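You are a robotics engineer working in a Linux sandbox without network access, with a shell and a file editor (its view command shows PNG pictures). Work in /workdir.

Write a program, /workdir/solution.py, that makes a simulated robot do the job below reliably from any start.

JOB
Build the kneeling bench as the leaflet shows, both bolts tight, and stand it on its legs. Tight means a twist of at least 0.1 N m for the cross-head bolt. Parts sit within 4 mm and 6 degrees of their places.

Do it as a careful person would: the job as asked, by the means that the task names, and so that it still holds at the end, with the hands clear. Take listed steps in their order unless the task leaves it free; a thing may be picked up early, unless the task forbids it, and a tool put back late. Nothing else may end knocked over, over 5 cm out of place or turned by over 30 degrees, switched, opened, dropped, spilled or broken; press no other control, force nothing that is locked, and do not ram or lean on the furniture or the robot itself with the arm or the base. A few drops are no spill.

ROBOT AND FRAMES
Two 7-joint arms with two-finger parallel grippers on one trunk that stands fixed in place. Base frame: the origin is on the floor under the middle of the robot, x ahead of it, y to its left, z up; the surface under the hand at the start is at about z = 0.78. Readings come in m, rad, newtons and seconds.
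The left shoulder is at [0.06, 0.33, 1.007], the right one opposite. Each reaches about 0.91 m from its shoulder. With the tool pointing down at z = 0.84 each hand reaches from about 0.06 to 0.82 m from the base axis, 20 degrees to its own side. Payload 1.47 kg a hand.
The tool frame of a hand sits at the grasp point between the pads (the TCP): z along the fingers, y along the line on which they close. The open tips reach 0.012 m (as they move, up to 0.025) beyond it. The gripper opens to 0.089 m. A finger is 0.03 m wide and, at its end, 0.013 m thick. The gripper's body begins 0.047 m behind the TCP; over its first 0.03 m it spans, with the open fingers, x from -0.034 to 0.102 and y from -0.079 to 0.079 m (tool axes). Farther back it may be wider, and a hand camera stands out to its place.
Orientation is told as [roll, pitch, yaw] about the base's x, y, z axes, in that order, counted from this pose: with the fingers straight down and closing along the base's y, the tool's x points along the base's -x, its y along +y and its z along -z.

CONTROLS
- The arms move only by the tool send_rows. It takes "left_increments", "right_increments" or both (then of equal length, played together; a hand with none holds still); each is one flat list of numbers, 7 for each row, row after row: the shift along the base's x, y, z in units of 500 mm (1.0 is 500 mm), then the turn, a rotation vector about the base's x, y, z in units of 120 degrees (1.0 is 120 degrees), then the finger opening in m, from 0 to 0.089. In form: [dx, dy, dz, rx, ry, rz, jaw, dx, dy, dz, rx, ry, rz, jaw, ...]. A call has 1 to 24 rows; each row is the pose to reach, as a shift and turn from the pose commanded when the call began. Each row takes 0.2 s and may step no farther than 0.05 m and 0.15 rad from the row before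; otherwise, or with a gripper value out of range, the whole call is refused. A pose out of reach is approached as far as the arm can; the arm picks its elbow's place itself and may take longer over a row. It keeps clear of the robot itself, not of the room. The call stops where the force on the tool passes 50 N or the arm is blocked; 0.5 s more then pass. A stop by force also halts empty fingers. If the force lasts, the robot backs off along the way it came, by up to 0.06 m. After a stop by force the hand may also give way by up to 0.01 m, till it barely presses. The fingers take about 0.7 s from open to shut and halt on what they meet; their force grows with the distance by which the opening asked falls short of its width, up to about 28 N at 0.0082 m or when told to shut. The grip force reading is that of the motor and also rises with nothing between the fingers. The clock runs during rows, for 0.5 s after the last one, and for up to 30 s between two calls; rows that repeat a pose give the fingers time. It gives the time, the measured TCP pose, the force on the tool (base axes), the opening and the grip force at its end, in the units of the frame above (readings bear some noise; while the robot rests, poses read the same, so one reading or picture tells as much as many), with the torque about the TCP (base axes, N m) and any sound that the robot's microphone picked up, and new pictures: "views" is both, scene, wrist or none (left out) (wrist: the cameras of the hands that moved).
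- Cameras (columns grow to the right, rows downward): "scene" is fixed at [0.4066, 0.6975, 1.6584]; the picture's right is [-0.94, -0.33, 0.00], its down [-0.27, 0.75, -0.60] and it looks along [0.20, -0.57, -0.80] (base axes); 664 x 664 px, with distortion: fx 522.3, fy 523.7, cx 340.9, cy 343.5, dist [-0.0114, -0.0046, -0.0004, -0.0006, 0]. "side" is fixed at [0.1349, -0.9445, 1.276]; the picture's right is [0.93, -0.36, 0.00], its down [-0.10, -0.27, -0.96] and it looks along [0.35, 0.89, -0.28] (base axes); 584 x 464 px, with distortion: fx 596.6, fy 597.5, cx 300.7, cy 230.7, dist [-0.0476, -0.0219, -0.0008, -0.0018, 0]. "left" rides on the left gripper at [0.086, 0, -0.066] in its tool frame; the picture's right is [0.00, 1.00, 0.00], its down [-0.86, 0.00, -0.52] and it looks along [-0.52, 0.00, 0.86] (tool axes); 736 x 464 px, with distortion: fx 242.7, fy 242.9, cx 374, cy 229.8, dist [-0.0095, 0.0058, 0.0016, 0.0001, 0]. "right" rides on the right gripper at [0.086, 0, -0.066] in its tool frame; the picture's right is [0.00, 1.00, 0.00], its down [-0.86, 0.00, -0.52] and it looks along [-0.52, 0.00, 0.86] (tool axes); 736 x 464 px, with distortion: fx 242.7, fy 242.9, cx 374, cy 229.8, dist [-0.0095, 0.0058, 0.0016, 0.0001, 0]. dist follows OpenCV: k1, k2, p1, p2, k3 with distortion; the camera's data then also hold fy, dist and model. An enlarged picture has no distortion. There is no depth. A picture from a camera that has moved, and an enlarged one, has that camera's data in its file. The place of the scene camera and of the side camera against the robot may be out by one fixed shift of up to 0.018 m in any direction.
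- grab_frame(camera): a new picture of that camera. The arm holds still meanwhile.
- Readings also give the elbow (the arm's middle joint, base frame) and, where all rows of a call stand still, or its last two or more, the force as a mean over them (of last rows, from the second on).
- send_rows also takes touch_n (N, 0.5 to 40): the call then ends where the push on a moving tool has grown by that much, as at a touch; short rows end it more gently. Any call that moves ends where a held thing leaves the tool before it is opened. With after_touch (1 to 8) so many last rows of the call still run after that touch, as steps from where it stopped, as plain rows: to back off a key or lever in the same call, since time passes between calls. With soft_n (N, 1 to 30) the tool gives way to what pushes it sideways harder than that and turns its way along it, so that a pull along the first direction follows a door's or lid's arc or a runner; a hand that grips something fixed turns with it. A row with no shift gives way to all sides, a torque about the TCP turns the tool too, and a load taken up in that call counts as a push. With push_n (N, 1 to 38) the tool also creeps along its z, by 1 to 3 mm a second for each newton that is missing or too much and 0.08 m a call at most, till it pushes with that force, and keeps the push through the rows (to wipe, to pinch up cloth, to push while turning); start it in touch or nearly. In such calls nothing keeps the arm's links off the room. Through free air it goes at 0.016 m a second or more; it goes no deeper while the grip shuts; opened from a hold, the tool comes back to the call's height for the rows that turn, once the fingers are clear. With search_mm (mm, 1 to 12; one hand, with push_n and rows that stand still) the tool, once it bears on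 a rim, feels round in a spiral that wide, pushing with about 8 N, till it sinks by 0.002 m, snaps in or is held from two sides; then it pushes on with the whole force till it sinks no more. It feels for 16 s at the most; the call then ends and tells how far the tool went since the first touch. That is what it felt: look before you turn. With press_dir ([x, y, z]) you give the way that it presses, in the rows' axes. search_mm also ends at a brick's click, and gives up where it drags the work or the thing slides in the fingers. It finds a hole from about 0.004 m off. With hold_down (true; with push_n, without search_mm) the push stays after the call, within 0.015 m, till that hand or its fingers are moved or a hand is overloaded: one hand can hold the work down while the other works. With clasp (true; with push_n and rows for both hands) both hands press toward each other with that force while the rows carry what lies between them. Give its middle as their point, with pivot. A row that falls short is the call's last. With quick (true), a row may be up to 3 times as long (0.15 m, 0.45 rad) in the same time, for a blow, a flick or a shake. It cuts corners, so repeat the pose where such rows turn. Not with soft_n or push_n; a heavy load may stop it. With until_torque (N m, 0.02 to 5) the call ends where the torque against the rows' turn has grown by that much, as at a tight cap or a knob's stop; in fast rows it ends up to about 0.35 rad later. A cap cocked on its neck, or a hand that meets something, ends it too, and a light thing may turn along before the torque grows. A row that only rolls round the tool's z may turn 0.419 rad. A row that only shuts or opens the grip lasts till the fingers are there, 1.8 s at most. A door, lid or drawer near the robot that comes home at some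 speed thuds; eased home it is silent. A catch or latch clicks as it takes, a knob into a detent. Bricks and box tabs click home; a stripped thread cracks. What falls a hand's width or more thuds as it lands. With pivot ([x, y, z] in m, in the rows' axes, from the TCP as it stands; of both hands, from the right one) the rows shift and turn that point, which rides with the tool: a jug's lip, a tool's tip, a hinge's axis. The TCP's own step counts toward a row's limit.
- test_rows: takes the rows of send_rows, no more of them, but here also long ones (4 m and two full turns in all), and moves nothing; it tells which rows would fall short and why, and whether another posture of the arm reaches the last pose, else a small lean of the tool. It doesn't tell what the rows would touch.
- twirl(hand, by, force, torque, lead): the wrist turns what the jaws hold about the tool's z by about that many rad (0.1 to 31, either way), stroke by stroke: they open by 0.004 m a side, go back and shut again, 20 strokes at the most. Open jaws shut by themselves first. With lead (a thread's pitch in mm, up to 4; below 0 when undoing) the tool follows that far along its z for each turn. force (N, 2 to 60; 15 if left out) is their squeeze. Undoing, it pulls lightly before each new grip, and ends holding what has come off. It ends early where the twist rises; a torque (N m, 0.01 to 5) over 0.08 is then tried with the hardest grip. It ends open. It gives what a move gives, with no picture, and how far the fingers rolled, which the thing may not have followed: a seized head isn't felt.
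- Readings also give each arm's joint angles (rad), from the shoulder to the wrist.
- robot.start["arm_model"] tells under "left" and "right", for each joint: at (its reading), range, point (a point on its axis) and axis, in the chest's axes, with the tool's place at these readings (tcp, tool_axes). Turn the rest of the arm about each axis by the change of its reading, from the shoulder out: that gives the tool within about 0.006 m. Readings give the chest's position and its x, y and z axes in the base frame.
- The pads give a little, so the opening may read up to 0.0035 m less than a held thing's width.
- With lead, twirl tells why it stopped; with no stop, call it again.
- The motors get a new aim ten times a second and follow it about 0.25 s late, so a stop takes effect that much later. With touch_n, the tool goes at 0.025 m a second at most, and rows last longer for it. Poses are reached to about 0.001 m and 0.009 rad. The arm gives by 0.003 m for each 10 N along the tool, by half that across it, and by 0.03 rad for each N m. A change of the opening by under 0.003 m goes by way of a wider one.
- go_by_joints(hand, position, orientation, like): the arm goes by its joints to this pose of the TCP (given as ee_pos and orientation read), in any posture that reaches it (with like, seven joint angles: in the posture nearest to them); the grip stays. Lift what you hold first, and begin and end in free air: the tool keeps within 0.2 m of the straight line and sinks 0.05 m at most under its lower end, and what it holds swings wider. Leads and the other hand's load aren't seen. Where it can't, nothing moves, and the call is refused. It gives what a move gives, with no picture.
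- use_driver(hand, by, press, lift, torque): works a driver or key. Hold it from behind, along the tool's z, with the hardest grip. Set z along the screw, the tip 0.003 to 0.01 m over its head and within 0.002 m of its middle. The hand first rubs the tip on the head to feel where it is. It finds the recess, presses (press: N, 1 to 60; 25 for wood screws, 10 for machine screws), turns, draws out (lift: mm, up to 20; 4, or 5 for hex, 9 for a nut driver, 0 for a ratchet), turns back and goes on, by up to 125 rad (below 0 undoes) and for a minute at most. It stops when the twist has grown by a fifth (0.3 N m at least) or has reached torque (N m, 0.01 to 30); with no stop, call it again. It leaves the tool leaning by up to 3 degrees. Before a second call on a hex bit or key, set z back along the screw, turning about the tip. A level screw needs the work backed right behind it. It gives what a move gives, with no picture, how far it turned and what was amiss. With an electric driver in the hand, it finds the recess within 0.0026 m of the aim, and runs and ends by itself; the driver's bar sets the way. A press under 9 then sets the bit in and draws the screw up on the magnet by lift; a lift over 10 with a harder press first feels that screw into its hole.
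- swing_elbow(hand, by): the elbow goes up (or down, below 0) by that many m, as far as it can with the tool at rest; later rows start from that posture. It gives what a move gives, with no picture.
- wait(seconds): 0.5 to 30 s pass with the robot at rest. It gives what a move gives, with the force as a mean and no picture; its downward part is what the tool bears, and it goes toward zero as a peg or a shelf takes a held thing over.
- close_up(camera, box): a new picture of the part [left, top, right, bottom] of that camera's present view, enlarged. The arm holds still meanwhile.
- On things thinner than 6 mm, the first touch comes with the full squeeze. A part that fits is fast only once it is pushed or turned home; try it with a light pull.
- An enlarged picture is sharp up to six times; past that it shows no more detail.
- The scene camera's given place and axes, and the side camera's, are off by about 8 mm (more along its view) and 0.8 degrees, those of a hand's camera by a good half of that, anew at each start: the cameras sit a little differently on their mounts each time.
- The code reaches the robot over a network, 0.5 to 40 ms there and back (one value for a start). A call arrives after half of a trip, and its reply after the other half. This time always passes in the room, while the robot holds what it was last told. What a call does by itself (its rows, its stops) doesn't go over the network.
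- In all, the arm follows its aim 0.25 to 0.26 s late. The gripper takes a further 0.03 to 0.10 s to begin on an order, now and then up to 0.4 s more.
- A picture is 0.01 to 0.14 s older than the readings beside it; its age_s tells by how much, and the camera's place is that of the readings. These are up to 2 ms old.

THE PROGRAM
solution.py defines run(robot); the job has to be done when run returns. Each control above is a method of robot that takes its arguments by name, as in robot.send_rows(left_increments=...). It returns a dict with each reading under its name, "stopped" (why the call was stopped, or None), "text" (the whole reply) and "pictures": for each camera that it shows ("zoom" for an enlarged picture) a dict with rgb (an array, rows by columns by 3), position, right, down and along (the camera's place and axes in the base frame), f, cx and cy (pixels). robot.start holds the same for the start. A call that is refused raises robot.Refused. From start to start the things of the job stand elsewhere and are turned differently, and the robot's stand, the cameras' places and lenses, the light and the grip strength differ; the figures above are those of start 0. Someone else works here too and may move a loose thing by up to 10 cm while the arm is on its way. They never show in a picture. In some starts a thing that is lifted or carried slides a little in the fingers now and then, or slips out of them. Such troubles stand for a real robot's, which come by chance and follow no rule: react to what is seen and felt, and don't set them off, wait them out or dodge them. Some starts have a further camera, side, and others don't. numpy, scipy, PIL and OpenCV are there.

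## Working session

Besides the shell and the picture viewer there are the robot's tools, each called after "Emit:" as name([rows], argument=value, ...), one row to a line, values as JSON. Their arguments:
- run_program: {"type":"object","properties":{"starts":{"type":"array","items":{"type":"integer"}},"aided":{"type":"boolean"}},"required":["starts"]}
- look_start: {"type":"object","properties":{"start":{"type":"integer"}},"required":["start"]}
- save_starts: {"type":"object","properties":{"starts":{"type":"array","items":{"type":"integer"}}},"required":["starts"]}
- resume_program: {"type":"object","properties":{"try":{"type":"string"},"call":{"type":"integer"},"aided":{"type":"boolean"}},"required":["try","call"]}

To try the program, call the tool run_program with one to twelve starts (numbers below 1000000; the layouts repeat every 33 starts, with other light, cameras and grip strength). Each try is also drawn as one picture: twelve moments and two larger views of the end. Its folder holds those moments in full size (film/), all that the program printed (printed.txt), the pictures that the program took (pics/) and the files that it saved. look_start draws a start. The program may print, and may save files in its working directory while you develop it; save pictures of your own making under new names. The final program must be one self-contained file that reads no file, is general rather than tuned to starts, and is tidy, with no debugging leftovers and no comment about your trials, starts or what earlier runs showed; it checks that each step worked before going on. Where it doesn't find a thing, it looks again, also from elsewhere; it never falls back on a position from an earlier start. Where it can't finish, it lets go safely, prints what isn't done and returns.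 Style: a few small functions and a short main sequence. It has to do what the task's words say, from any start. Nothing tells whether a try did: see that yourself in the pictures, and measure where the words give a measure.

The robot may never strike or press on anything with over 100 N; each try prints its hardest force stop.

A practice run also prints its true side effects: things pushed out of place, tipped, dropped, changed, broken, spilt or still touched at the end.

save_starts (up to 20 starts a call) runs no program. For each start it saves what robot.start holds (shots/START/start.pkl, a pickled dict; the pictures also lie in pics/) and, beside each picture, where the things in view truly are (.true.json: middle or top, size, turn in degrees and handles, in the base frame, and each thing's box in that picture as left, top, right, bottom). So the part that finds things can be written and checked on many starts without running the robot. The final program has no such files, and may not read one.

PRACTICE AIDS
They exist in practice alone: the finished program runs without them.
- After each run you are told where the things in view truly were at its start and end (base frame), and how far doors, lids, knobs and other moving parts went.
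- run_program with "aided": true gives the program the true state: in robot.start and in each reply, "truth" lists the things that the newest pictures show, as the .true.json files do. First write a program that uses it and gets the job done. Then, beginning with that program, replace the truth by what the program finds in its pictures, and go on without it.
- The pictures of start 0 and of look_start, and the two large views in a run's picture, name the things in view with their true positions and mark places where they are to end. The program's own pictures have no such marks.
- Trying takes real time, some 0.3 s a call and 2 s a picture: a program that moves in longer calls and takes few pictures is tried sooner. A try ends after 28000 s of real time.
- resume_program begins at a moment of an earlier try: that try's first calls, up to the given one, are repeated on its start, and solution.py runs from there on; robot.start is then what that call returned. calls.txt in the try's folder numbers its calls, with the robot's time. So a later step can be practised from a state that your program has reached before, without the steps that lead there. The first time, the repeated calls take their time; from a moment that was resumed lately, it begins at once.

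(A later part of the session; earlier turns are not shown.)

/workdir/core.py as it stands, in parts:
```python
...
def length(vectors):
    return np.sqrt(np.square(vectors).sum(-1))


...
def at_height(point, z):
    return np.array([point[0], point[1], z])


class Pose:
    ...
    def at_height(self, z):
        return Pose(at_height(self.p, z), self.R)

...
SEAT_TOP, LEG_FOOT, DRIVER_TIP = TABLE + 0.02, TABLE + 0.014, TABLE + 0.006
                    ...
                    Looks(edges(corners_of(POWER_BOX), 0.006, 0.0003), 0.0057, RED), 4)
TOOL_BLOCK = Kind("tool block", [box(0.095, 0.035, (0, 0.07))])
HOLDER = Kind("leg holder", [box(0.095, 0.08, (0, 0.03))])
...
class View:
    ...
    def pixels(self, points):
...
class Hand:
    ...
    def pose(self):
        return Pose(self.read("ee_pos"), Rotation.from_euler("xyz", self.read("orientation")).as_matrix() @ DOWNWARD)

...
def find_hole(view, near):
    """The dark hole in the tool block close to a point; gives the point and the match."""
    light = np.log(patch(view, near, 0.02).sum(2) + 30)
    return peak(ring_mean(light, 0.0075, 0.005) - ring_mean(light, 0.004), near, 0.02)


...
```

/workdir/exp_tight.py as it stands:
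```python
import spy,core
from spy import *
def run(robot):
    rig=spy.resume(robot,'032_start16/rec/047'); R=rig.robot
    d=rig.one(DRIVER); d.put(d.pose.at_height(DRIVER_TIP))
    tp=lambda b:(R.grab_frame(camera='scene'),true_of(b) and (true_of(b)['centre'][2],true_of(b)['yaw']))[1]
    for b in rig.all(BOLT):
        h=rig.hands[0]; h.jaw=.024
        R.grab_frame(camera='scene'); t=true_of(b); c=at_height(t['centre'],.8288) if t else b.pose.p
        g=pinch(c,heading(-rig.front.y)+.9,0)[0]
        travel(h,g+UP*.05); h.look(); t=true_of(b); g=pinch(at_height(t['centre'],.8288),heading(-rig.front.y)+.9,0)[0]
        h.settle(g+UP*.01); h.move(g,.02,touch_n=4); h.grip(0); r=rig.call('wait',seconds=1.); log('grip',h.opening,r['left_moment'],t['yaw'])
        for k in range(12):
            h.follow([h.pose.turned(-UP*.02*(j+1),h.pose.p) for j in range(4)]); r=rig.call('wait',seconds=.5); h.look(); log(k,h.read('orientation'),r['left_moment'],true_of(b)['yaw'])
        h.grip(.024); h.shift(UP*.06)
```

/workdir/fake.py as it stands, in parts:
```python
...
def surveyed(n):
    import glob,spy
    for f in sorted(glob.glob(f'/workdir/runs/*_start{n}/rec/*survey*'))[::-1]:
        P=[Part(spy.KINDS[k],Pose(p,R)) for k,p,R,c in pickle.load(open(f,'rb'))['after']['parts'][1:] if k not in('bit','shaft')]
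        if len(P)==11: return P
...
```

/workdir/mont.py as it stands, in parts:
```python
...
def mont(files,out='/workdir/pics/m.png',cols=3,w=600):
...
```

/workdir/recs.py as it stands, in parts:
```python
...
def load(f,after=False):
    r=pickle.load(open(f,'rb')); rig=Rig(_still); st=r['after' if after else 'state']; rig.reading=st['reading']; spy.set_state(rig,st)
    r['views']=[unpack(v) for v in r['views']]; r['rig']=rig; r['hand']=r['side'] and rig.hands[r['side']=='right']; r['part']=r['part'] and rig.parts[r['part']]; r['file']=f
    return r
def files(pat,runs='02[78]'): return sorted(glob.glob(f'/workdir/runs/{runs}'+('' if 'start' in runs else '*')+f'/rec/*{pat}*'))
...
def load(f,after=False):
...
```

```bash
cd /workdir; for s in 106 85; do echo == $s; grep -E "STROKE|SCREW|PRINT|feel_tip|bit |held driver|sight driver" runs/047_start$s/log.txt | sed -e 's/aim \[[^]]*\]//' | cut -c1-170 | head -130; done
```

```text
== 106
192 266.4 PRINT Trouble with fitting the locking bar: the right arm stopped: stopped in row 5 (right hand): the held thing left the tool; the commanded pose is now the me
359 519.0 PRINT Trouble with putting the bolts in: the left arm stopped: stopped in row 6 (left hand): the held thing left the tool; the commanded pose is now the measure
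415 583.0 #53 sight driver moved 0.7 err [-0.6 -0.1  0. ] yaw 16.5/15.0 tilt 0.0/1 q [0.61] max 0.61 
424 593.7 #54 held driver moved 0.2 err [-0.8 -0.3  0.3] yaw 16.8/16.0 tilt 0.9/1 q [0.67, 0.68] max 0.7 
429 601.1 #56 held driver moved 0.6 err [-0.6  0.2 -0.2] yaw 44.8/44.0 tilt 0.1/2 q [0.64, 0.69] max 0.71 
433 607.1 feel_tip left bolt [0.4447 0.01   1.0242] lean 0.02 roll 1.5 q7 1.4 jaw 0.0272
439 610.8 #57 bit driver moved 10.6 err [2.  2.2 2. ] yaw 44.8/44.0 tilt 1.0/1 q [0.59] max 0.59 
439 610.8 SCREW from err [-0.2  0.6  0. ] yaw 89.9/-135.0 tilt 0.0/0 err [2.  2.2 2. ] yaw 44.8/44.0 tilt 1.0/1
442 615.0 STROKE 0.8 False miss [ 0.8 -0.4] over bar 8.1  tip [  1.6  -0.8 161.9] F [-1.3  1.4 10.8] M [0.29 0.1  0.01]
443 618.1 STROKE 2.34 False miss [-1.  -1.5] over bar 7.7  tip [  1.2  -1.  161.9] F [-1.9  1.5 12.7] M [ 0.24  0.19 -0.01]
447 625.5 STROKE 0.8 False miss [0.3 0.5] over bar 7.6  tip [  0.5  -0.7 161.9] F [-1.4  1.1 10.4] M [0.09 0.18 0.01]
448 628.6 STROKE 2.34 False miss [-0.3 -0.3] over bar 7.1  tip [  0.4  -0.5 161.9] F [-1.5  0.9 11. ] M [ 0.21  0.25 -0.03]
451 635.2 STROKE 0.8 False miss [-0.   0.2] over bar 7.0  tip [ -0.   -0.4 161.9] F [-2.2  1.5  9.2] M [0.27 0.28 0.01]
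452 638.3 STROKE 2.34 False miss [-0.2 -0.1] over bar 6.5  tip [  0.   -0.3 161.9] F [-1.5 -0.3 11.4] M [ 0.17  0.21 -0.02]
455 644.9 STROKE 0.8 False miss [ 0.3 -0.3] over bar 8.9  tip [ -0.1  -0.2 161.9] F [-1.6  1.7 11.3] M [0.27 0.32 0.03]
456 648.0 STROKE 2.34 False miss [0.  0.1] over bar 8.5  tip [ -0.2  -0.3 161.9] F [-0.6  1.4  8.9] M [ 0.15 -0.03  0.02]
460 655.4 STROKE 0.8 False miss [-0.3 -0.6] over bar 8.4  tip [ -0.7  -0.2 161.9] F [-2.5  3.3 11.2] M [0.37 0.39 0.  ]
461 658.6 STROKE 2.34 False miss [ 0.  -0.3] over bar 7.9  tip [ -0.5  -0.5 161.9] F [-1.   1.7 11.7] M [0.28 0.23 0.  ]
463 659.3 SCREW False err [-0.1 -0.2  1.8] yaw 89.9/49.0 tilt 0.0/0 err [-0.   0.4  3.5] yaw -135.2/-135.0 tilt 0.2/0
470 668.8 #59 held driver moved 4.4 err [ 0.  -0.7 -0.5] yaw 44.8/45.0 tilt 1.0/0 q [0.47, 0.64] max 0.68 
474 674.8 feel_tip left bolt [0.4482 0.013  1.0277] lean 0.00 roll 1.5 q7 1.5 jaw 0.0269
480 678.6 #60 bit driver moved 10.4 err [ 1.2  1.  -0.5] yaw 44.8/45.0 tilt 0.3/0 q [0.66] max 0.66 
480 678.6 SCREW from err [0.6 0.9 1.8] yaw 89.9/49.0 tilt 0.0/0 err [ 1.2  1.  -0.5] yaw 44.8/45.0 tilt 0.3/0
484 683.7 STROKE 0.8 False miss [-0.7 -0.7] over bar 3.9  tip [  0.1  -0.4 166. ] F [-1.5 -0.1 11.5] M [0.14 0.35 0.  ]
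485 686.8 STROKE 2.34 False miss [-0.7 -1.9] over bar 3.6  tip [  0.4  -0.8 166. ] F [-2.2 -0.2 10. ] M [-0.06  0.41 -0.01]
490 695.1 STROKE 0.8 False miss [ 0.9 -0. ] over bar 6.8  tip [ -0.2  -0.2 166. ] F [-1.7  2.5 11.8] M [ 0.35  0.3  -0.03]
491 698.2 STROKE 2.34 False miss [-0.7 -0.2] over bar 6.5  tip [ -0.6  -0.3 166. ] F [-0.7  0.4 11. ] M [0.15 0.09 0.  ]
495 705.5 STROKE 0.8 False miss [ 0.1 -0.4] over bar 6.3  tip [ -1.2   0.1 166. ] F [-1.1  1.  11.6] M [0.19 0.33 0.01]
496 708.7 STROKE 2.34 False miss [-0.2  0.2] over bar 6.0  tip [ -1.3  -0.1 166. ] F [-0.9 -0.1 10.8] M [0.11 0.1  0.04]
500 715.9 STROKE 0.8 False miss [ 0.3 -0.3] over bar 5.9  tip [ -1.4   0.1 166. ] F [-1.7  0.7 10.3] M [ 0.19  0.27 -0.02]
501 719.1 STROKE 2.34 False miss [ 0.1 -0.2] over bar 5.6  tip [ -1.6  -0.1 166. ] F [-2.   1.1 11.9] M [0.16 0.28 0.01]
505 726.4 STROKE 0.8 False miss [ 0.6 -0.5] over bar 5.1  tip [ -1.5   0.1 166. ] F [-1.6  0.7 10.4] M [0.17 0.22 0.  ]
506 729.5 STROKE 2.34 False miss [ 0.2 -0.1] over bar 5.0  tip [ -1.8  -0.1 166. ] F [-1.2  1.1 12.1] M [0.24 0.27 0.  ]
508 730.2 SCREW False err [-0.  -0.6  1.9] yaw 89.9/-131.0 tilt 0.0/0 err [-0.3  0.3  3.6] yaw -135.3/-135.0 tilt 0.3/1
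516 740.2 #62 held driver moved 3.9 err [-0.5 -0.9 -1.2] yaw 44.6/45.0 tilt 0.6/0 q [0.47, 0.66] max 0.67 
520 746.2 feel_tip left bolt [0.4461 0.0119 1.0292] lean 0.01 roll 1.5 q7 1.5 jaw 0.0275
526 749.8 #63 bit driver moved 10.6 err [0.7 0.4 0.5] yaw 44.7/45.0 tilt 0.2/0 q [0.63] max 0.63 
526 749.8 SCREW from err [-0.8 -0.6  1.9] yaw 89.9/-131.0 tilt 0.0/0 err [0.7 0.4 0.5] yaw 44.7/45.0 tilt 0.2/0
530 754.8 STROKE 0.8 False miss [1.4 0.6] over bar 1.6  tip [ -1.   -0.5 169.1] F [-0.1  2.4 11.5] M [0.36 0.03 0.02]
531 757.9 STROKE 2.34 False miss [-0.   0.2] over bar 1.4  tip [ -1.8  -0.2 169.1] F [-0.4  1.9 11.3] M [ 0.27  0.15 -0.01]
535 765.2 STROKE 0.8 False miss [0.5 0. ] over bar 1.1  tip [ -1.6  -0.1 169.1] F [-1.3  1.6 12.4] M [ 0.24  0.32 -0.02]
536 767.3 STROKE 2.34 True miss [-0.4 -0. ] over bar 0.9  tip [ -1.9  -0.1 169.1] F [-0.1 -0.1  0.1] M [ 0.05 -0.02  0.01]
537 768.6 STROKE 0.07 False miss [ 0.5 -0.1] over bar 1.1  tip [ -1.8  -0.3 169.1] F [-1.1  1.9 11.4] M [ 0.24  0.19 -0.02]
538 770.0 STROKE 0.07 False miss [-0.2  0. ] over bar 1.1  tip [ -1.9  -0.1 169.1] F [-0.9  1.4 10.2] M [0.19 0.2  0.01]
539 771.3 STROKE 0.07 False miss [ 0.4 -0.2] over bar 1.0  tip [ -1.9  -0.2 169.1] F [-1.8  1.7 10.6] M [0.2  0.26 0.2 ]
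540 772.6 STROKE 0.07 False miss [0.1 0.1] over bar 1.0  tip [ -2.1  -0.  169.1] F [-1.4  0.7 11.3] M [0.23 0.31 0.23]
541 773.9 STROKE -0.04 False miss [-0.2 -0.3] over bar 1.0  tip [ -2.    0.  169.1] F [-2.2  0.4 11.9] M [0.17 0.27 0.  ]
542 773.9 SCREW True err [ 0.3 -0.5 -0.3] yaw 89.9/-72.0 tilt 0.0/0 err [-0.8 -0.4 -0. ] yaw -76.5/-76.0 tilt 0.4/1
545 775.7 #64 held driver moved 1.0 err [-0.3  0.8 -0.9] yaw -76.3/-76.0 tilt 1.9/1 q [0.59, 0.64] max 0.7 
551 783.2 #66 held driver moved 2.8 err [ 0.1 -0.7 -1.2] yaw 60.3/60.0 tilt 0.9/1 q [0.49, 0.65] max 0.71 
555 789.2 feel_tip left bolt [0.4449 0.1796 1.0326] lean 0.03 roll 1.4 q7 1.4 jaw 0.0275
561 793.1 #67 bit driver moved 11.3 err [ 0.6 -0.   0.1] yaw 60.2/60.0 tilt 1.3/1 q [0.71] max 0.71 
561 793.1 SCREW from err [ 0.1 -0.3  0. ] yaw 89.8/-176.0 tilt 0.0/0 err [ 0.6 -0.   0.1] yaw 60.2/60.0 tilt 1.3/1
565 798.1 STROKE 0.8 False miss [ 0.9 -1. ] over bar 7.7  tip [ -2.1   0.2 170.8] F [-2.   0.5 11.9] M [ 0.02  0.35 -0.02]
566 801.2 STROKE 2.34 False miss [-0.2 -0.8] over bar 6.3  tip [ -2.4  -0.4 170.8] F [-1.4  0.  11.8] M [0.1  0.21 0.01]
571 809.2 STROKE 0.8 False miss [-0.2  0.4] over bar 6.2  tip [ -2.9  -0.4 170.8] F [-3.9  2.  12.1] M [ 0.14  0.49 -0.01]
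572 812.3 STROKE 2.34 False miss [-0.1 -0.8] over bar 5.9  tip [ -2.9  -0.2 170.8] F [-1.8  0.1 11.5] M [0.05 0.35 0.  ]
577 820.3 STROKE 0.8 False miss [0.8 0.1] over bar 5.9  tip [ -3.    0.3 170.8] F [-1.9  0.6 12.5] M [ 0.12  0.25 -0.04]
578 823.5 STROKE 2.34 False miss [-0.1  0.3] over bar 5.5  tip [ -3.4   0.3 170.8] F [-0.6  0.7 10.1] M [0.23 0.26 0.02]
582 830.9 STROKE 0.8 False miss [-0.1  0. ] over bar 5.1  tip [ -3.1  -0.3 170.8] F [-1.8  2.1 12.2] M [0.26 0.33 0.  ]
583 834.0 STROKE 2.34 False miss [-0.7  0.5] over bar 4.8  tip [ -3.   -0.3 170.8] F [-1.3  1.1 10.4] M [0.17 0.23 0.02]
588 842.0 STROKE 0.8 False miss [0.5 0.5] over bar 4.4  tip [ -3.1  -0.4 170.8] F [-2.6  0.5 12.7] M [0.21 0.39 0.  ]
589 845.1 STROKE 2.34 False miss [ 0.1 -0.8] over bar 4.0  tip [ -3.4  -0.2 170.8] F [-1.3  1.   8.9] M [0.16 0.14 0.03]
594 853.9 STROKE 0.8 False miss [ 1.8 -0.2] over bar 6.6  tip [ -3.8   0.5 170.8] F [-0.6  0.1 11. ] M [0.02 0.26 0.02]
595 857.0 STROKE 2.34 False miss [-0.7 -0.5] over bar 6.3  tip [ -4.7   0.2 170.8] F [-0.4  0.8 10.2] M [0.16 0.17 0.03]
597 857.8 SCREW False err [ 0.1  0.  -0.7] yaw 89.8/-121.0 tilt 0.0/0 err [-0.2  1.6  2.6] yaw -119.7/-120.0 tilt 0.2/1
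604 868.2 #69 held driver moved 4.1 err [ 0.  -0.8 -1.5] yaw 60.3/60.0 tilt 0.6/1 q [0.46, 0.7] max 0.7 
608 874.2 feel_tip left bolt [0.4473 0.1838 1.0329] lean 0.01 roll 1.4 q7 1.4 jaw 0.0275
614 877.8 #70 bit driver moved 11.5 err [ 0.3 -0.8  3.3] yaw 60.3/60.0 tilt 0.2/1 q [0.7] max 0.7 
614 877.8 SCREW from err [ 0.3  0.9 -0.7] yaw 89.8/-121.0 tilt 0.0/0 err [ 0.3 -0.8  3.3] yaw 60.3/60.0 tilt 0.2/1
617 882.0 STROKE 0.8 False miss [ 2.  -0.2] over bar 6.7  tip [ -3.1  -0.3 172.9] F [-1.9  0.4 11.8] M [ 0.04  0.34 -0.02]
618 885.1 STROKE 2.34 False miss [-1.3 -1.4] over bar 6.4  tip [ -4.   -0.7 172.9] F [-0.6 -0.5 10.9] M [0.09 0.04 0.02]
622 892.4 STROKE 0.8 False miss [0.6 0.3] over bar 6.3  tip [ -4.7  -1.  172.9] F [-1.8  0.9 11.6] M [0.29 0.39 0.  ]
623 895.5 STROKE 2.34 False miss [-0.1 -0.7] over bar 5.5  tip [ -5.   -0.9 172.9] F [-1.6  0.3 11.9] M [0.09 0.29 0.03]
627 903.0 STROKE 0.8 False miss [0.  0.2] over bar 5.3  tip [ -5.3  -0.6 172.9] F [-3.2  1.6 13.2] M [0.19 0.54 0.01]
628 906.1 STROKE 2.34 False miss [-0.7 -0. ] over bar 4.8  tip [ -5.4  -0.5 172.9] F [-0.7  0.9 11.3] M [ 0.17  0.21 -0.01]
633 914.3 STROKE 0.8 False miss [ 1.5 -0.2] over bar 4.7  tip [ -6.2  -0.4 172.9] F [-2.7  0.4 10.5] M [ 0.07  0.53 -0.03]
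634 919.4 STROKE 2.34 False miss [-1.2 -2.7] over bar 4.1  tip [ -6.9  -0.7 172.9] F [-1.4  0.   8.9] M [0.11 0.24 0.02]
638 929.1 STROKE 0.8 False miss [0.6 1.1] over bar 4.0  tip [ -8.3  -0.2 172.9] F [-1.2  0.7 11.5] M [0.19 0.25 0.01]
639 934.2 STROKE 2.34 False miss [-0.1 -0.4] over bar 3.6  tip [ -8.8   0.3 172.9] F [-2.3  1.3 10.6] M [ 0.13  0.22 -0.01]
643 944.7 STROKE 0.8 False miss [ 0.7 -0. ] over bar 3.4  tip [ -8.9   0.3 172.9] F [-0.9  1.  11.2] M [ 0.19  0.2  -0.01]
644 949.8 STROKE 2.34 False miss [-0.9 -0.5] over bar 3.0  tip [ -9.3   0.2 172.9] F [-0.8  0.1 10.4] M [0.2  0.17 0.  ]
649 961.1 STROKE 0.8 False miss [0.7 0.3] over bar 2.7  tip [ -9.8  -0.  172.9] F [-2.1  1.7 12.3] M [ 0.25  0.35 -0.03]
650 963.6 STROKE 2.34 True miss [ 0.5 -0. ] over bar 2.6  tip [-10.2   0.  172.9] F [0.6 0.6 0.2] M [0.02 0.01 0.01]
651 964.9 STROKE 0.07 False miss [ 1.3 -0.3] over bar 2.4  tip [-10.5   0.1 172.9] F [-2.   0.5 12. ] M [0.24 0.43 0.08]
652 966.3 STROKE 0.07 False miss [ 1.3 -0.4] over bar 2.2  tip [-11.1   0.1 172.9] F [-0.8  0.4 10.7] M [0.07 0.3  0.15]
653 967.6 STROKE 0.07 False miss [ 0.3 -0.5] over bar 2.2  tip [-11.8   0.2 172.9] F [-2.2  0.8 10.1] M [0.18 0.42 0.18]
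654 968.9 STROKE 0.07 False miss [ 0.5 -0.4] over bar 1.9  tip [-12.1   0.  172.9] F [-2.5  0.9 10.8] M [0.18 0.45 0.16]
655 970.3 STROKE 0.07 False miss [ 1.1 -0.4] over bar 2.0  tip [-12.4  -0.  172.9] F [-1.4  1.  12.2] M [0.14 0.45 0.25]
656 971.6 STROKE -0.04 False miss [ 1.  -1.1] over bar 1.8  tip [-13.    0.1 172.9] F [-1.4  1.  11. ] M [0.18 0.43 0.02]
657 971.6 SCREW True err [ 3.1 -1.4  2.3] yaw 89.8/151.0 tilt 0.0/0 err [-5.1  1.6  1.7] yaw -32.6/-32.0 tilt 0.5/6
660 973.4 #71 held driver moved 11.1 err [-5.3  1.8 -9.7] yaw -32.6/-32.0 tilt 0.3/6 q [0.34, 0.61] max 0.61 
665 980.3 #72 held driver moved 0.3 err [-5.1 -1.1 -9.3] yaw 1.6/2.0 tilt 0.9/6 q [0.59, 0.61] max 0.61 
671 984.8 #73 bit driver moved 17.4 err [-9.4 -1.  -8.8] yaw 1.7/2.0 tilt 1.9/6 q [0.51] max 0.51 
734 1068.9 PRINT Trouble with tightening the bolts: the driver does not go in
736 1068.9 #74 held driver moved 11.7 err [ 0.5 -1.6 -0.4] yaw 1.8/2.0 tilt 8.1/2 q [0.33, 0.49] max 0.6 
739 1071.1 #75 held driver moved 0.0 err [-0.  -1.5 -0.5] yaw 16.5/16.0 tilt 0.3/10 q [0.54, 0.49] max 0.54 
745 1076.2 #76 bit driver moved 12.4 err [-0.2 -1.6 -0.1] yaw 16.5/16.0 tilt 0.3/10 q [0.32] max 0.32 
799 1129.9 PRINT Trouble with tightening the bolts: the driver does not go in
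== 85
247 332.1 #39 sight driver moved 5.6 err [-2.5 -3.2  0. ] yaw -117.8/-54.0 tilt 0.0/1 q [0.6] max 0.6 
255 342.5 #40 held driver moved 7.0 err [ 0.9  1.7 -1.1] yaw -117.9/-55.0 tilt 4.2/0 q [0.3, 0.51] max 0.67 
262 354.6 #42 held driver moved 1.4 err [-0.5 -0.4 -1.5] yaw 60.2/123.0 tilt 2.7/4 q [0.6, 0.61] max 0.65 
266 360.4 feel_tip right bolt [ 0.3952 -0.3899  1.0294] lean 0.63 roll 0.8 q7 -0.8 jaw 0.0274
272 363.9 #43 bit driver moved 8.1 err [ 0.4  0.3 -0.4] yaw 60.2/123.0 tilt 3.8/4 q [0.6] max 0.6 
272 363.9 SCREW from err [0.9 0.4 0. ] yaw 41.6/-55.0 tilt 0.0/0 err [ 0.4  0.3 -0.4] yaw 60.2/123.0 tilt 3.8/4
275 368.9 STROKE 0.8 False miss [ 0.2 -0.3] over bar 6.3  tip [104.1  -0.1 131. ] F [-0.7  0.3 11.1] M [0.04 0.16 0.01]
276 374.0 STROKE 2.34 False miss [-1.4 -2.1] over bar 5.9  tip [104.   -0.2 131.1] F [-1.7  0.  11.7] M [0.14 0.29 0.03]
281 385.2 STROKE 0.8 False miss [-0.5 -0.9] over bar 8.9  tip [102.9  -0.5 132. ] F [-0.9 -0.4 10.5] M [-0.05  0.37 -0.02]
282 390.3 STROKE 2.34 False miss [-1.3  1. ] over bar 8.5  tip [103.2  -0.9 131.8] F [-1.4  0.9 11.6] M [0.42 0.23 0.03]
286 400.7 STROKE 0.8 False miss [-0.8 -0.4] over bar 8.5  tip [103.2  -1.9 131.7] F [-0.3  0.2  9.6] M [-0.04  0.16  0.01]
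287 405.8 STROKE 2.34 False miss [-0.2  1.4] over bar 8.0  tip [103.5  -1.9 131.5] F [-0.6  1.6 10.5] M [0.22 0.18 0.01]
291 416.2 STROKE 0.8 False miss [-0.  -0.2] over bar 8.0  tip [104.1  -2.4 131. ] F [-1.3  0.3 10.5] M [0.11 0.33 0.02]
292 421.3 STROKE 2.34 False miss [0.6 1. ] over bar 7.6  tip [104.1  -2.5 130.9] F [-0.4  2.6 11.5] M [0.48 0.09 0.02]
296 431.8 STROKE 0.8 False miss [1.3 2.2] over bar 5.5  tip [104.5  -2.4 130.6] F [-0.3  1.8  9.3] M [ 0.32  0.02 -0.02]
297 436.9 STROKE 2.34 False miss [ 0.6 -2.6] over bar 4.3  tip [103.8  -1.5 131.2] F [-0.1  0.7  9.8] M [ 0.2  -0.05  0.02]
301 447.4 STROKE 0.8 False miss [-1.  0.] over bar 4.2  tip [103.1  -0.5 131.8] F [-0.9  1.2  9.8] M [ 0.16  0.37 -0.02]
302 452.6 STROKE 2.34 False miss [ 0.1 -0.1] over bar 4.1  tip [103.5  -0.4 131.5] F [-0.7  1.1 10.7] M [ 0.26  0.18 -0.01]
308 464.4 STROKE 0.8 False miss [-0.6  0. ] over bar 3.9  tip [103.3  -0.4 131.6] F [-1.4  1.  10.1] M [ 0.02  0.36 -0.05]
309 469.5 STROKE 2.34 False miss [ 0.5 -0.6] over bar 3.4  tip [103.5  -0.3 131.5] F [-0.8  1.7 11.5] M [0.36 0.13 0.04]
314 480.6 STROKE 0.8 False miss [-0.  -0.6] over bar 3.5  tip [103.4   0.4 131.6] F [-0.5 -0.2 12.6] M [-0.15  0.35  0.01]
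315 485.7 STROKE 2.34 False miss [0.5 0. ] over bar 3.1  tip [103.5   0.1 131.5] F [-1.   1.9 10.7] M [0.4  0.12 0.01]
321 497.5 STROKE 0.8 False miss [-0.3 -0.3] over bar 3.2  tip [103.4   0.3 131.5] F [-1.5  0.3  9.1] M [0.02 0.24 0.  ]
322 502.6 STROKE 2.34 False miss [0.2 0.4] over bar 2.6  tip [103.6   0.2 131.4] F [ 0.2  2.7 10.4] M [0.33 0.07 0.03]
328 514.5 STROKE 0.8 False miss [-0.1 -0.3] over bar 2.6  tip [103.9   0.2 131.1] F [-1.3  1.2 12.2] M [ 0.06  0.2  -0.02]
329 519.5 STROKE 2.34 False miss [0.3 0.3] over bar 2.2  tip [103.9   0.1 131.1] F [-1.3  1.2 11.3] M [0.36 0.13 0.01]
334 530.7 STROKE 0.8 False miss [-0.1 -0.3] over bar 2.2  tip [104.1   0.2 131. ] F [ 0.7 -0.1  9.3] M [0.09 0.16 0.  ]
335 535.8 STROKE 2.34 False miss [0.2 0.2] over bar 1.7  tip [104.1   0.1 130.9] F [-0.3  1.  11.8] M [ 0.34  0.09 -0.02]
340 547.0 STROKE 0.8 False miss [ 0.1 -0.4] over bar 1.6  tip [104.2   0.3 130.8] F [-1.2  0.  10.2] M [0.02 0.32 0.01]
341 552.1 STROKE 2.34 False miss [0.5 0.2] over bar 1.3  tip [104.2   0.1 130.8] F [-2.   2.1 11.9] M [0.34 0.26 0.09]
346 562.5 STROKE 0.8 True miss [-0.2 -0.1] over bar 1.6  tip [104.6   0.2 130.5] F [-0.6  0.2 -1. ] M [ 0.   -0.05  0.  ]
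347 563.8 STROKE 0.07 False miss [0.4 0.3] over bar 1.3  tip [104.7   0.3 130.5] F [-0.5 -0.2 12.9] M [-0.08  0.31  0.14]
348 565.1 STROKE 0.07 False miss [-0.3 -0. ] over bar 1.3  tip [104.5   0.2 130.6] F [-1.1 -0.3 10.4] M [-0.06  0.24  0.15]
349 566.4 STROKE 0.07 False miss [-0.1 -0.1] over bar 1.5  tip [104.6   0.3 130.5] F [-2.5  0.9 12.4] M [0.01 0.32 0.18]
350 567.7 STROKE 0.07 False miss [ 0.3 -0. ] over bar 1.4  tip [104.7   0.3 130.5] F [-1.2  0.2 11.7] M [0.07 0.23 0.23]
351 569.0 STROKE -0.04 False miss [-0.3 -0.3] over bar 1.4  tip [104.6   0.2 130.6] F [-1.4  0.4  9.8] M [-0.01  0.22 -0.04]
352 569.0 SCREW True err [ 0.4 -0.5 -0.4] yaw 41.6/8.0 tilt 0.0/0 err [-0.5 -0.4  0.4] yaw 33.5/94.0 tilt 0.4/0
355 570.7 #44 held driver moved 1.3 err [-0.1 -0.2 -1.1] yaw 33.5/94.0 tilt 1.6/0 q [0.45, 0.67] max 0.69 
360 574.8 #46 held driver moved 1.0 err [-0.5 -1.1 -1.2] yaw 75.1/136.0 tilt 1.0/1 q [0.7, 0.71] max 0.73 
364 580.4 feel_tip right bolt [ 0.525  -0.2668  1.03  ] lean 0.73 roll 0.8 q7 -0.8 jaw 0.0272
370 583.9 #47 bit driver moved 8.6 err [-0.2 -0.3  0.6] yaw 75.2/136.0 tilt 0.7/1 q [0.58] max 0.58 
370 583.9 SCREW from err [0.9 0.7 0. ] yaw 41.7/61.0 tilt 0.0/0 err [-0.2 -0.3  0.6] yaw 75.2/136.0 tilt 0.7/1
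373 589.0 STROKE 0.8 False miss [-0.6 -0.8] over bar 7.9  tip [105.5  -0.2 130.3] F [-1.5  0.9 11. ] M [-0.05  0.49  0.01]
374 594.1 STROKE 2.34 False miss [-0.1 -1.3] over bar 6.4  tip [105.8  -0.4 130. ] F [-1.8 -0.4 11.9] M [0.02 0.34 0.02]
378 604.6 STROKE 0.8 False miss [-1.   0.3] over bar 6.1  tip [105.5  -0.1 130.2] F [-0.1  0.6 10.7] M [-0.02  0.19 -0.02]
379 609.7 STROKE 2.34 False miss [0.6 0.2] over bar 5.8  tip [105.8   0.2 130. ] F [-2.4  0.2 11.7] M [0.25 0.36 0.02]
384 620.9 STROKE 0.8 False miss [-0.9 -0.7] over bar 5.6  tip [105.7   0.3 130.1] F [-1.8  0.2 11. ] M [-0.04  0.28  0.02]
385 626.0 STROKE 2.34 False miss [ 0.5 -0.1] over bar 5.0  tip [106.1   0.2 129.7] F [-1.   1.4 10.1] M [0.2  0.3  0.03]
391 637.8 STROKE 0.8 False miss [-0.4  0.1] over bar 5.2  tip [106.2   0.3 129.6] F [-1.5  0.6 10.2] M [ 0.09  0.28 -0.02]
392 642.9 STROKE 2.34 False miss [-0.3  0.7] over bar 4.9  tip [106.4   0.4 129.5] F [-1.   1.9 11.8] M [ 0.26  0.16 -0.01]
398 654.9 STROKE 0.8 False miss [-0.3 -0.1] over bar 4.8  tip [106.6   0.1 129.3] F [-0.7 -0.7 10.7] M [-0.03  0.23  0.02]
399 660.0 STROKE 2.34 False miss [0.5 0.1] over bar 4.5  tip [106.8   0.1 129.1] F [-1.6  1.5 10.8] M [0.2  0.25 0.  ]
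404 671.1 STROKE 0.8 False miss [ 0.  -0.3] over bar 4.4  tip [106.8   0.4 129.1] F [-0.2  0.  10.9] M [-0.07  0.23  0.03]
405 676.2 STROKE 2.34 False miss [0.1 0.5] over bar 4.0  tip [106.9   0.3 129.1] F [-0.9  1.8 11.5] M [0.22 0.21 0.02]
409 686.7 STROKE 0.8 False miss [-0.  -0.3] over bar 3.9  tip [106.9   0.2 129. ] F [-1.1  0.1 10.8] M [-0.02  0.2   0.  ]
410 691.8 STROKE 2.34 False miss [ 0.2 -0.2] over bar 3.6  tip [107.   0. 129.] F [-1.3  0.8 11.6] M [0.22 0.26 0.01]
414 702.2 STROKE 0.8 False miss [-0.3 -0.3] over bar 3.4  tip [107.2   0.3 128.8] F [-1.1  0.  10. ] M [ 0.02  0.21 -0.01]
415 707.3 STROKE 2.34 False miss [0.6 1. ] over bar 3.0  tip [107.3   0.3 128.7] F [-2.1  0.9 11.8] M [ 0.14  0.32 -0.03]
419 717.7 STROKE 0.8 False miss [ 0.3 -0. ] over bar 3.1  tip [107.8   0.4 128.2] F [-2.4  0.  10.7] M [-0.08  0.2   0.  ]
420 722.8 STROKE 2.34 False miss [ 0.2 -0.4] over bar 2.6  tip [107.7   0.3 128.3] F [-2.1  0.4 11.1] M [0.17 0.3  0.  ]
425 733.9 STROKE 0.8 False miss [-0. -1.] over bar 2.4  tip [107.4   0.7 128.6] F [-2.2 -0.2 11.5] M [-0.08  0.4   0.02]
426 739.0 STROKE 2.34 False miss [0.2 0.8] over bar 2.1  tip [107.6   0.3 128.4] F [-1.5  1.4 10.5] M [0.21 0.2  0.02]
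431 750.1 STROKE 0.8 False miss [ 0.4 -0.4] over bar 2.0  tip [108.    0.5 128. ] F [-0.6 -0.4 11. ] M [-0.07  0.23  0.01]
432 755.2 STROKE 2.34 False miss [0.3 0.3] over bar 1.6  tip [108.    0.2 128.1] F [-1.6  0.8 10.9] M [0.12 0.28 0.01]
436 765.6 STROKE 0.8 False miss [ 0.1 -0.5] over bar 1.6  tip [108.    0.3 128. ] F [-0.9 -0.1 11.5] M [-0.09  0.23  0.01]
437 770.8 STROKE 2.34 False miss [0.2 0.7] over bar 1.2  tip [108.1   0.1 128. ] F [-3.   0.9 10.9] M [ 0.2   0.31 -0.03]
442 781.9 STROKE 0.8 False miss [-0.2 -0.4] over bar 1.1  tip [108.3   0.1 127.8] F [-0.8 -0.2  8.6] M [ 0.    0.16 -0.01]
443 785.3 STROKE 2.34 True miss [ 0.2 -0.3] over bar 1.0  tip [108.4  -0.  127.7] F [ 1.   0.  -0.1] M [ 0.02  0.01 -0.02]
444 786.6 STROKE 0.07 False miss [-0.3  0.4] over bar 0.9  tip [108.3  -0.2 127.8] F [-1.1  0.1 11. ] M [-0.01  0.18  0.1 ]
445 787.9 STROKE 0.07 False miss [ 0.1 -0. ] over bar 0.9  tip [108.5  -0.  127.6] F [-1.1 -0.6 11.1] M [0.06 0.24 0.17]
446 789.2 STROKE 0.07 False miss [-0.3 -0. ] over bar 0.9  tip [108.5  -0.  127.6] F [-0.6 -0.5 10.4] M [-0.01  0.19  0.19]
447 790.5 STROKE 0.07 False miss [ 0.  -0.1] over bar 0.9  tip [108.6  -0.1 127.6] F [-1.3 -1.1 11.9] M [-0.05  0.22  0.2 ]
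448 791.8 STROKE 0.07 False miss [0.2 0. ] over bar 0.9  tip [108.5  -0.1 127.6] F [-1.4 -0.7 12. ] M [-0.05  0.28  0.23]
449 793.1 STROKE -0.04 False miss [0.1 0.1] over bar 1.0  tip [108.5  -0.1 127.6] F [-1.6  0.5  9.6] M [-0.03  0.14 -0.03]
450 793.1 SCREW True err [-0.  -0.1  0.5] yaw 41.7/30.0 tilt 0.0/0 err [ 0.6 -0.1  0. ] yaw -34.4/26.0 tilt 0.3/0
453 794.8 #48 held driver moved 2.8 err [-0.8  0.3 -1.7] yaw -34.3/26.0 tilt 0.9/0 q [0.54, 0.59] max 0.68 
458 801.7 #49 held driver moved 1.8 err [-0.2 -0.1 -0.7] yaw -118.1/-58.0 tilt 2.2/1 q [0.57, 0.71] max 0.72 
464 806.1 #50 bit driver moved 10.2 err [ 0.7  0.9 -0.8] yaw -118.0/-58.0 tilt 1.2/1 q [0.63] max 0.63 
464 806.1 PRINT Trouble with tightening the bolts: the place for the driver's tip is not to be seen
466 806.1 #51 held driver moved 1.2 err [ 0.3  0.  -0.6] yaw -118.0/-58.0 tilt 2.9/1 q [0.44, 0.71] max 0.72 
469 807.9 #52 held driver moved 0.7 err [ 0.7  0.5 -0.2] yaw -118.0/-58.0 tilt 0.9/2 q [0.54, 0.71] max 0.71 
475 812.1 #53 bit driver moved 9.5 err [ 0.7  1.4 -0.8] yaw -118.1/-58.0 tilt 1.5/2 q [0.59] max 0.59 
475 812.1 PRINT Trouble with tightening the bolts: the place for the driver's tip is not to be seen
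477 812.1 #54 held driver moved 0.6 err [ 0.4  1.  -0.2] yaw -118.1/-58.0 tilt 1.1/2 q [0.68, 0.71] max 0.71 
480 813.9 #55 held driver moved 0.0 err [ 0.4  0.4 -0.5] yaw -117.5/-57.0 tilt 0.1/1 q [0.7, 0.72] max 0.72 
486 818.2 #56 bit driver moved 9.8 err [ 0.5  0.8 -0.3] yaw -117.5/-57.0 tilt 0.7/1 q [0.63] max 0.63 
486 818.2 PRINT Trouble with tightening the bolts: the place for the driver's tip is not to be seen
488 818.2 #57 held driver moved 0.9 err [0.1 0.  0.1] yaw -117.5/-57.0 tilt 0.1/1 q [0.69, 0.7] max 0.72 
491 820.2 #58 held driver moved 0.0 err [ 0.6  0.4 -0.5] yaw -118.0/-58.0 tilt 0.2/1 q [0.71, 0.71] max 0.71 
497 824.7 #59 bit driver moved 10.0 err [ 0.6  1.  -0.1] yaw -117.9/-58.0 tilt 0.6/1 q [0.63] max 0.63 
497 824.7 PRINT Trouble with tightening the bolts: the place for the driver's tip is not to be seen
```

```bash
cd /workdir; cat recs.py mont.py | head -70; ls runs/047_start85/rec | tail -12; grep -l use_driver runs/*/calls.txt | tail -5
```

```text
"""offline access to recorded views"""
import glob,pickle,cv2,numpy as np,core
from core import *
import spy
def unpack(d):
    v=View.__new__(View); v.__dict__.update(d); v.rgb=cv2.imdecode(d['rgb'],1); v.mounted=Pose(*d['mounted']); v.camera=Pose(*d['camera']); return v
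class Still:
    def __init__(s): s.start=pickle.load(open('/workdir/shots/0/start.pkl','rb'))
_still=Still()
def load(f,after=False):
    r=pickle.load(open(f,'rb')); rig=Rig(_still); st=r['after' if after else 'state']; rig.reading=st['reading']; spy.set_state(rig,st)
    r['views']=[unpack(v) for v in r['views']]; r['rig']=rig; r['hand']=r['side'] and rig.hands[r['side']=='right']; r['part']=r['part'] and rig.parts[r['part']]; r['file']=f
    return r
def files(pat,runs='02[78]'): return sorted(glob.glob(f'/workdir/runs/{runs}'+('' if 'start' in runs else '*')+f'/rec/*{pat}*'))
_load=load
def load(f,after=False):
    r=_load(f,after); h=r['hand']
    for v in r['views']:
        v.rig=r['rig']
        if not hasattr(v,'in_front'):
            if h is not None and r['kind']!='cal': v.in_front=h.boxes(h.pose,h.opening)
            else:
                P=v.mounted@r['rig'].hands[0].mount.inv; v.in_front=placed(gripper_boxes(OPEN),P)
    return r
def draw(view,parts,motion=Pose(),col=(0,255,255),im=None,up=1):
    if im is None: im=cv2.resize(view.rgb[...,::-1],None,fx=up,fy=up,interpolation=cv2.INTER_CUBIC)
    for part in parts:
        o=[p.boxes for p in view.rig.parts[1:] if p not in parts]+[np.zeros((0,4,3))]
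        P,_=silhouette(view,part,motion,np.concatenate(o))
        for q in view.pixels(P): cv2.circle(im,tuple(np.round((q+.5)*up-.5).astype(int)),1,col,-1)
    return im
def terr(r,pose=None):
    part=r['part']; pose=pose or part.pose; c=pose@spy.CENTRE[part.kind.name]
    T=[t for t in r['truth'] if t['name']==spy.NAMES[part.kind.name]]
    t=min(T,key=lambda t:length(np.array(t['centre'])-c)); per=180/max(1,part.kind.turns/2)
    return (c-t['centre'])*1000,(np.degrees(heading(pose.x))-t['yaw']+per/2)%per-per/2,t
np.set_printoptions(precision=2,suppress=True,linewidth=200)
import sys,glob,cv2,numpy as np
def mont(files,out='/workdir/pics/m.png',cols=3,w=600):
    ims=[]
    for f in files:
        im=cv2.imread(f) if isinstance(f,str) else f
        s=min(w/im.shape[1], w*464/736/im.shape[0]) if im.shape[1]>1.3*im.shape[0] else w/im.shape[1]
        im=cv2.resize(im,None,fx=s,fy=s,interpolation=cv2.INTER_AREA)
        if isinstance(f,str): cv2.putText(im,f.split('/')[-1][:-4],(4,16),0,.5,(0,255,255),1)
        ims.append(im)
    H=max(i.shape[0] for i in ims); rows=-(-len(ims)//cols)
    M=np.zeros((H*rows,w*cols,3),np.uint8)
    for k,i in enumerate(ims): M[k//cols*H:k//cols*H+i.shape[0],k%cols*w:k%cols*w+min(w,i.shape[1])]=i[:,:w]
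    cv2.imwrite(out,M)
if __name__=='__main__':
    run=sorted(glob.glob(f'/workdir/runs/{sys.argv[1]}*'))[-1]
    fs=[sorted(glob.glob(f'{run}/pics/{int(n):03d}_*.png'))[0] for n in sys.argv[4:]]
    mont(fs,cols=int(sys.argv[2]),w=int(sys.argv[3]))
048_held_driver.pkl
049_held_driver.pkl
050_bit_driver.pkl
051_held_driver.pkl
052_held_driver.pkl
053_bit_driver.pkl
054_held_driver.pkl
055_held_driver.pkl
056_bit_driver.pkl
057_held_driver.pkl
058_held_driver.pkl
059_bit_driver.pkl
runs/015_start6/calls.txt
runs/016_start6/calls.txt
runs/017_start6/calls.txt
runs/019_start6/calls.txt
runs/021_start6/calls.txt
```

```bash
cd /workdir; cat > t_x.py <<'E'
from recs import *; from mont import mont
import sys
ims=[]
for f in files('bit','04[4-7]'):
    r=load(f,True); rig=r['rig']; d=r['part']
    if rig.driver_home is None: continue
    T=[t for t in r['truth'] if t['name']=='tool block']
    home=pickle.load(open(sorted(glob.glob(f.split('/rec/')[0].replace(f.split('/runs/')[1][:3],'*')+'/rec/*survey*'))[-1],'rb'))['after']['home'][0]
    if length((d.pose.p-home)[:2])>.05: continue
    near=at_height(home,DRIVER_TIP+.064)
    out=[find_hole(v,near) for v in r['views']]
    print(f[14:],[( ((p-near)*1000)[:2].round(1),round(float(m),2)) for p,m in out])
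    if '047' in f and ('050' in f or '073' in f):
        for v,(p,m) in zip(r['views'],out):
            im=v.rgb[...,::-1].copy(); cv2.circle(im,tuple(v.pixels(near).round().astype(int)),3,(0,255,0),-1); cv2.circle(im,tuple(v.pixels(p).round().astype(int)),3,(0,0,255),-1); ims.append(im)
mont(ims,cols=3,w=560)
E
OMP_NUM_THREADS=1 python t_x.py
```

```text
046_start104/rec/065_bit_driver.pkl [(array([ 2., -0.]), 1.58), (array([ 2. , -1.3]), 1.4), (array([ 2.4, -0.5]), 1.49)]
046_start108/rec/072_bit_driver.pkl [(array([1.1, 1.1]), 1.15), (array([1.9, 1. ]), 1.09), (array([1.7, 1.3]), 1.13)]
046_start108/rec/091_bit_driver.pkl [(array([-0.5,  0.4]), 1.17), (array([-0.1, -0.1]), 1.08), (array([-0.5,  0.5]), 1.14)]
047_start106/rec/073_bit_driver.pkl [(array([2.3, 0.3]), 1.67), (array([2.2, 0.1]), 1.5), (array([2.4, 0.3]), 1.58)]
047_start106/rec/076_bit_driver.pkl [(array([3.3, 0.7]), 1.75), (array([3.4, 0.3]), 1.6), (array([3.2, 0.5]), 1.67)]
```

View /workdir/pics/m.png

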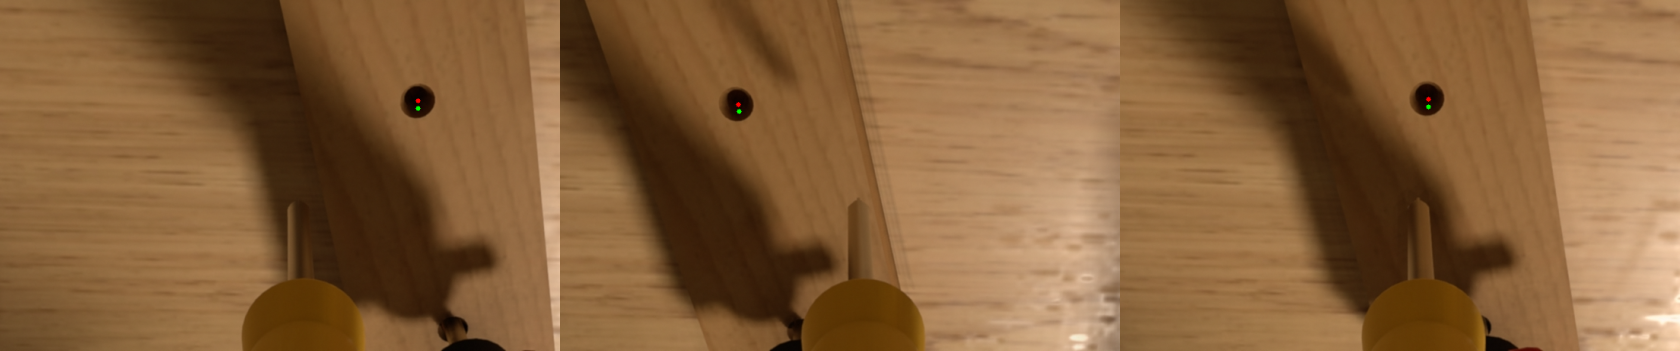

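```bash
cd /workdir; cat > t_x.py <<'E'
from recs import *; from mont import mont
ims=[]
for f in files('05[03]_bit','047_start85'):
    r=load(f,True); rig=r['rig']; d=r['part']
    st=pickle.load(open(f,'rb'))['after']; home=st['home'][0]; print(home,d.pose.p,[t for t in r['truth'] if 'block' in t['name']][:1])
    near=at_height(home,DRIVER_TIP+.064)
    out=[find_hole(v,near) for v in r['views']]
    print(f[14:],[( ((p-near)*1000)[:2].round(1),round(float(m),2)) for p,m in out])
    for v,(p,m) in zip(r['views'],out):
        im=v.rgb[...,::-1].copy(); cv2.circle(im,tuple(v.pixels(near).round().astype(int)),3,(0,255,0),-1); cv2.circle(im,tuple(v.pixels(p).round().astype(int)),3,(0,0,255),-1); ims.append(im)
mont(ims,cols=3,w=560)
E
OMP_NUM_THREADS=1 python t_x.py; ls runs/*_start85/rec/*survey*
```

```text
[ 0.8  -0.11  0.79] [ 0.8  -0.11  0.88] [{'name': 'tool block', 'centre': [0.776, -0.08, 0.815], 'size': [0.19, 0.07, 0.07], 'yaw': -54.0, 'tilt': 0, 'foot_top_z': [0.78, 0.85]}]
047_start85/rec/050_bit_driver.pkl [(array([-0.3, -2.9]), 1.31), (array([ 1.5, -0.6]), 0.12), (array([1.8, 0.2]), 0.19)]
[ 0.8  -0.11  0.79] [ 0.81 -0.1   0.88] [{'name': 'tool block', 'centre': [0.776, -0.08, 0.815], 'size': [0.19, 0.07, 0.07], 'yaw': -54.0, 'tilt': 0, 'foot_top_z': [0.78, 0.85]}]
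047_start85/rec/053_bit_driver.pkl [(array([1.9, 1.3]), 0.09), (array([-8.4,  9.6]), 0.04), (array([ 7.5, 20.2]), 0.03)]
runs/037_start85/rec/002_survey_.pkl
```

View /workdir/pics/m.png

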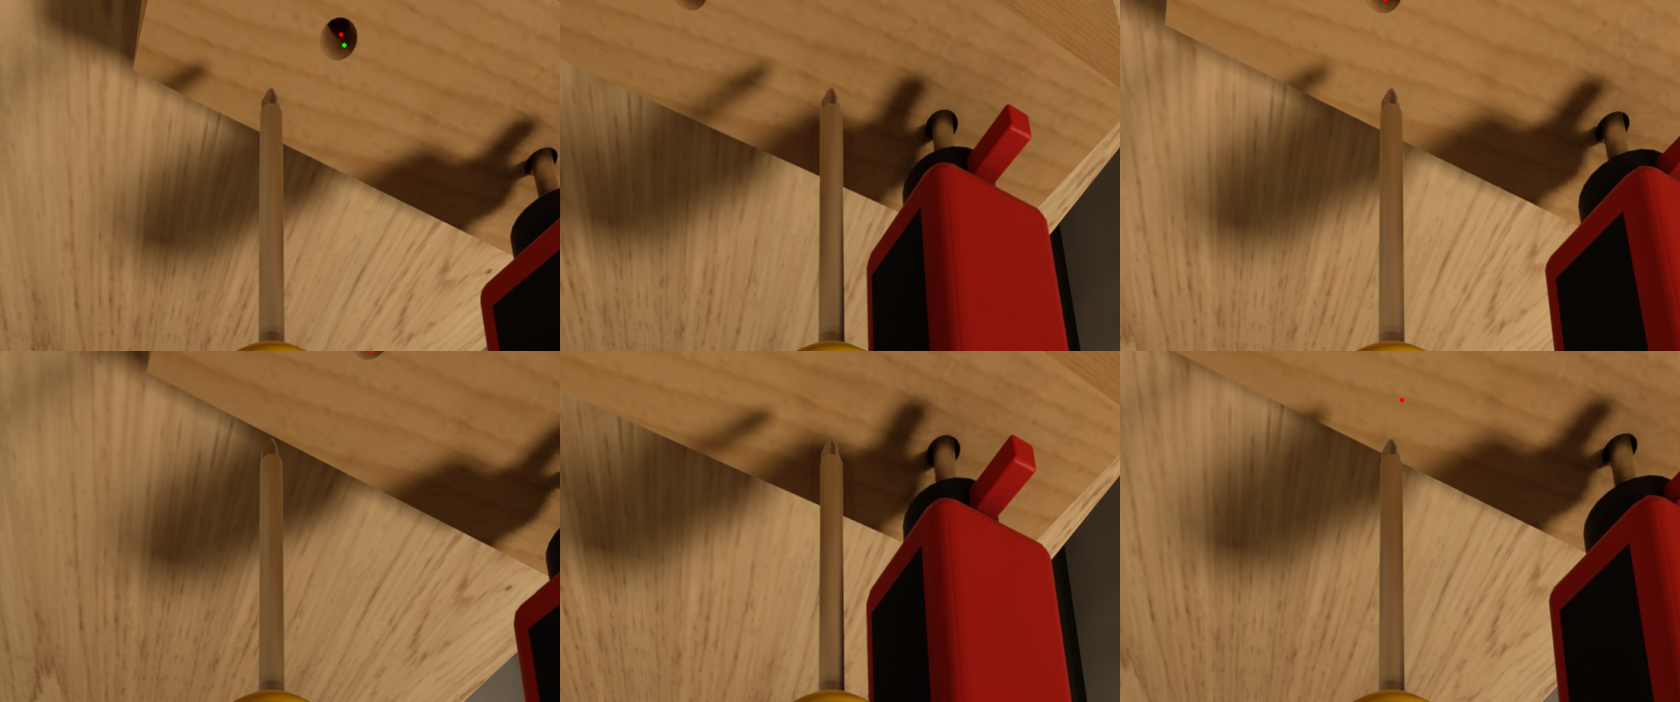

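```bash
cd /workdir; for r in $(grep -l use_driver runs/*/calls.txt); do echo $r; grep use_driver $r | cut -c1-200 | head -4; grep -i -E "turned|amiss|recess" $(dirname $r)/printed.txt | head -4 | cut -c1-330; done 2>&1 | head -70
```

```text
runs/015_start6/calls.txt
295 456.1 s use_driver
300 522.9 s use_driver
305 555.5 s use_driver
309 578.1 s use_driver
runs/016_start6/calls.txt
206 314.6 s use_driver
211 375.4 s use_driver
runs/017_start6/calls.txt
198 297.2 s use_driver
203 352.6 s use_driver
208 377.4 s use_driver
runs/019_start6/calls.txt
198 285.1 s use_driver
203 336.6 s use_driver
208 363.3 s use_driver
runs/021_start6/calls.txt
198 297.2 s use_driver
203 352.6 s use_driver
208 377.4 s use_driver
```

```bash
cd /workdir; for r in 015 016 017 019 021; do echo $r; cat runs/${r}_start6/printed.txt | grep -i -E "driver|turn|twist|rad" | tail -8 | cut -c1-420; grep -i -E "use_driver|DRIVE " runs/${r}_start6/log.txt 2>/dev/null| cut -c1-500 | head -6; done 2>&1 | head -70
```

```text
015
016
017
019
    swing(h,seat,grip,0,np.radians(92)); zoom(rig,'side',seat.p,200)
    return self._answer()
021
```

```bash
cd /workdir; ls runs/017_start6 runs/021_start6; tail -25 runs/017_start6/printed.txt | cut -c1-300; grep -n -i "use_driver" -r old/*.py old/*/*.py exp_tight.py 2>/dev/null | cut -c1-260 | head
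```

```text
runs/017_start6:
calls.txt
film.png
log.txt
printed.txt
solution.py

runs/021_start6:
calls.txt
film.png
log.txt
printed.txt
solution.py
```

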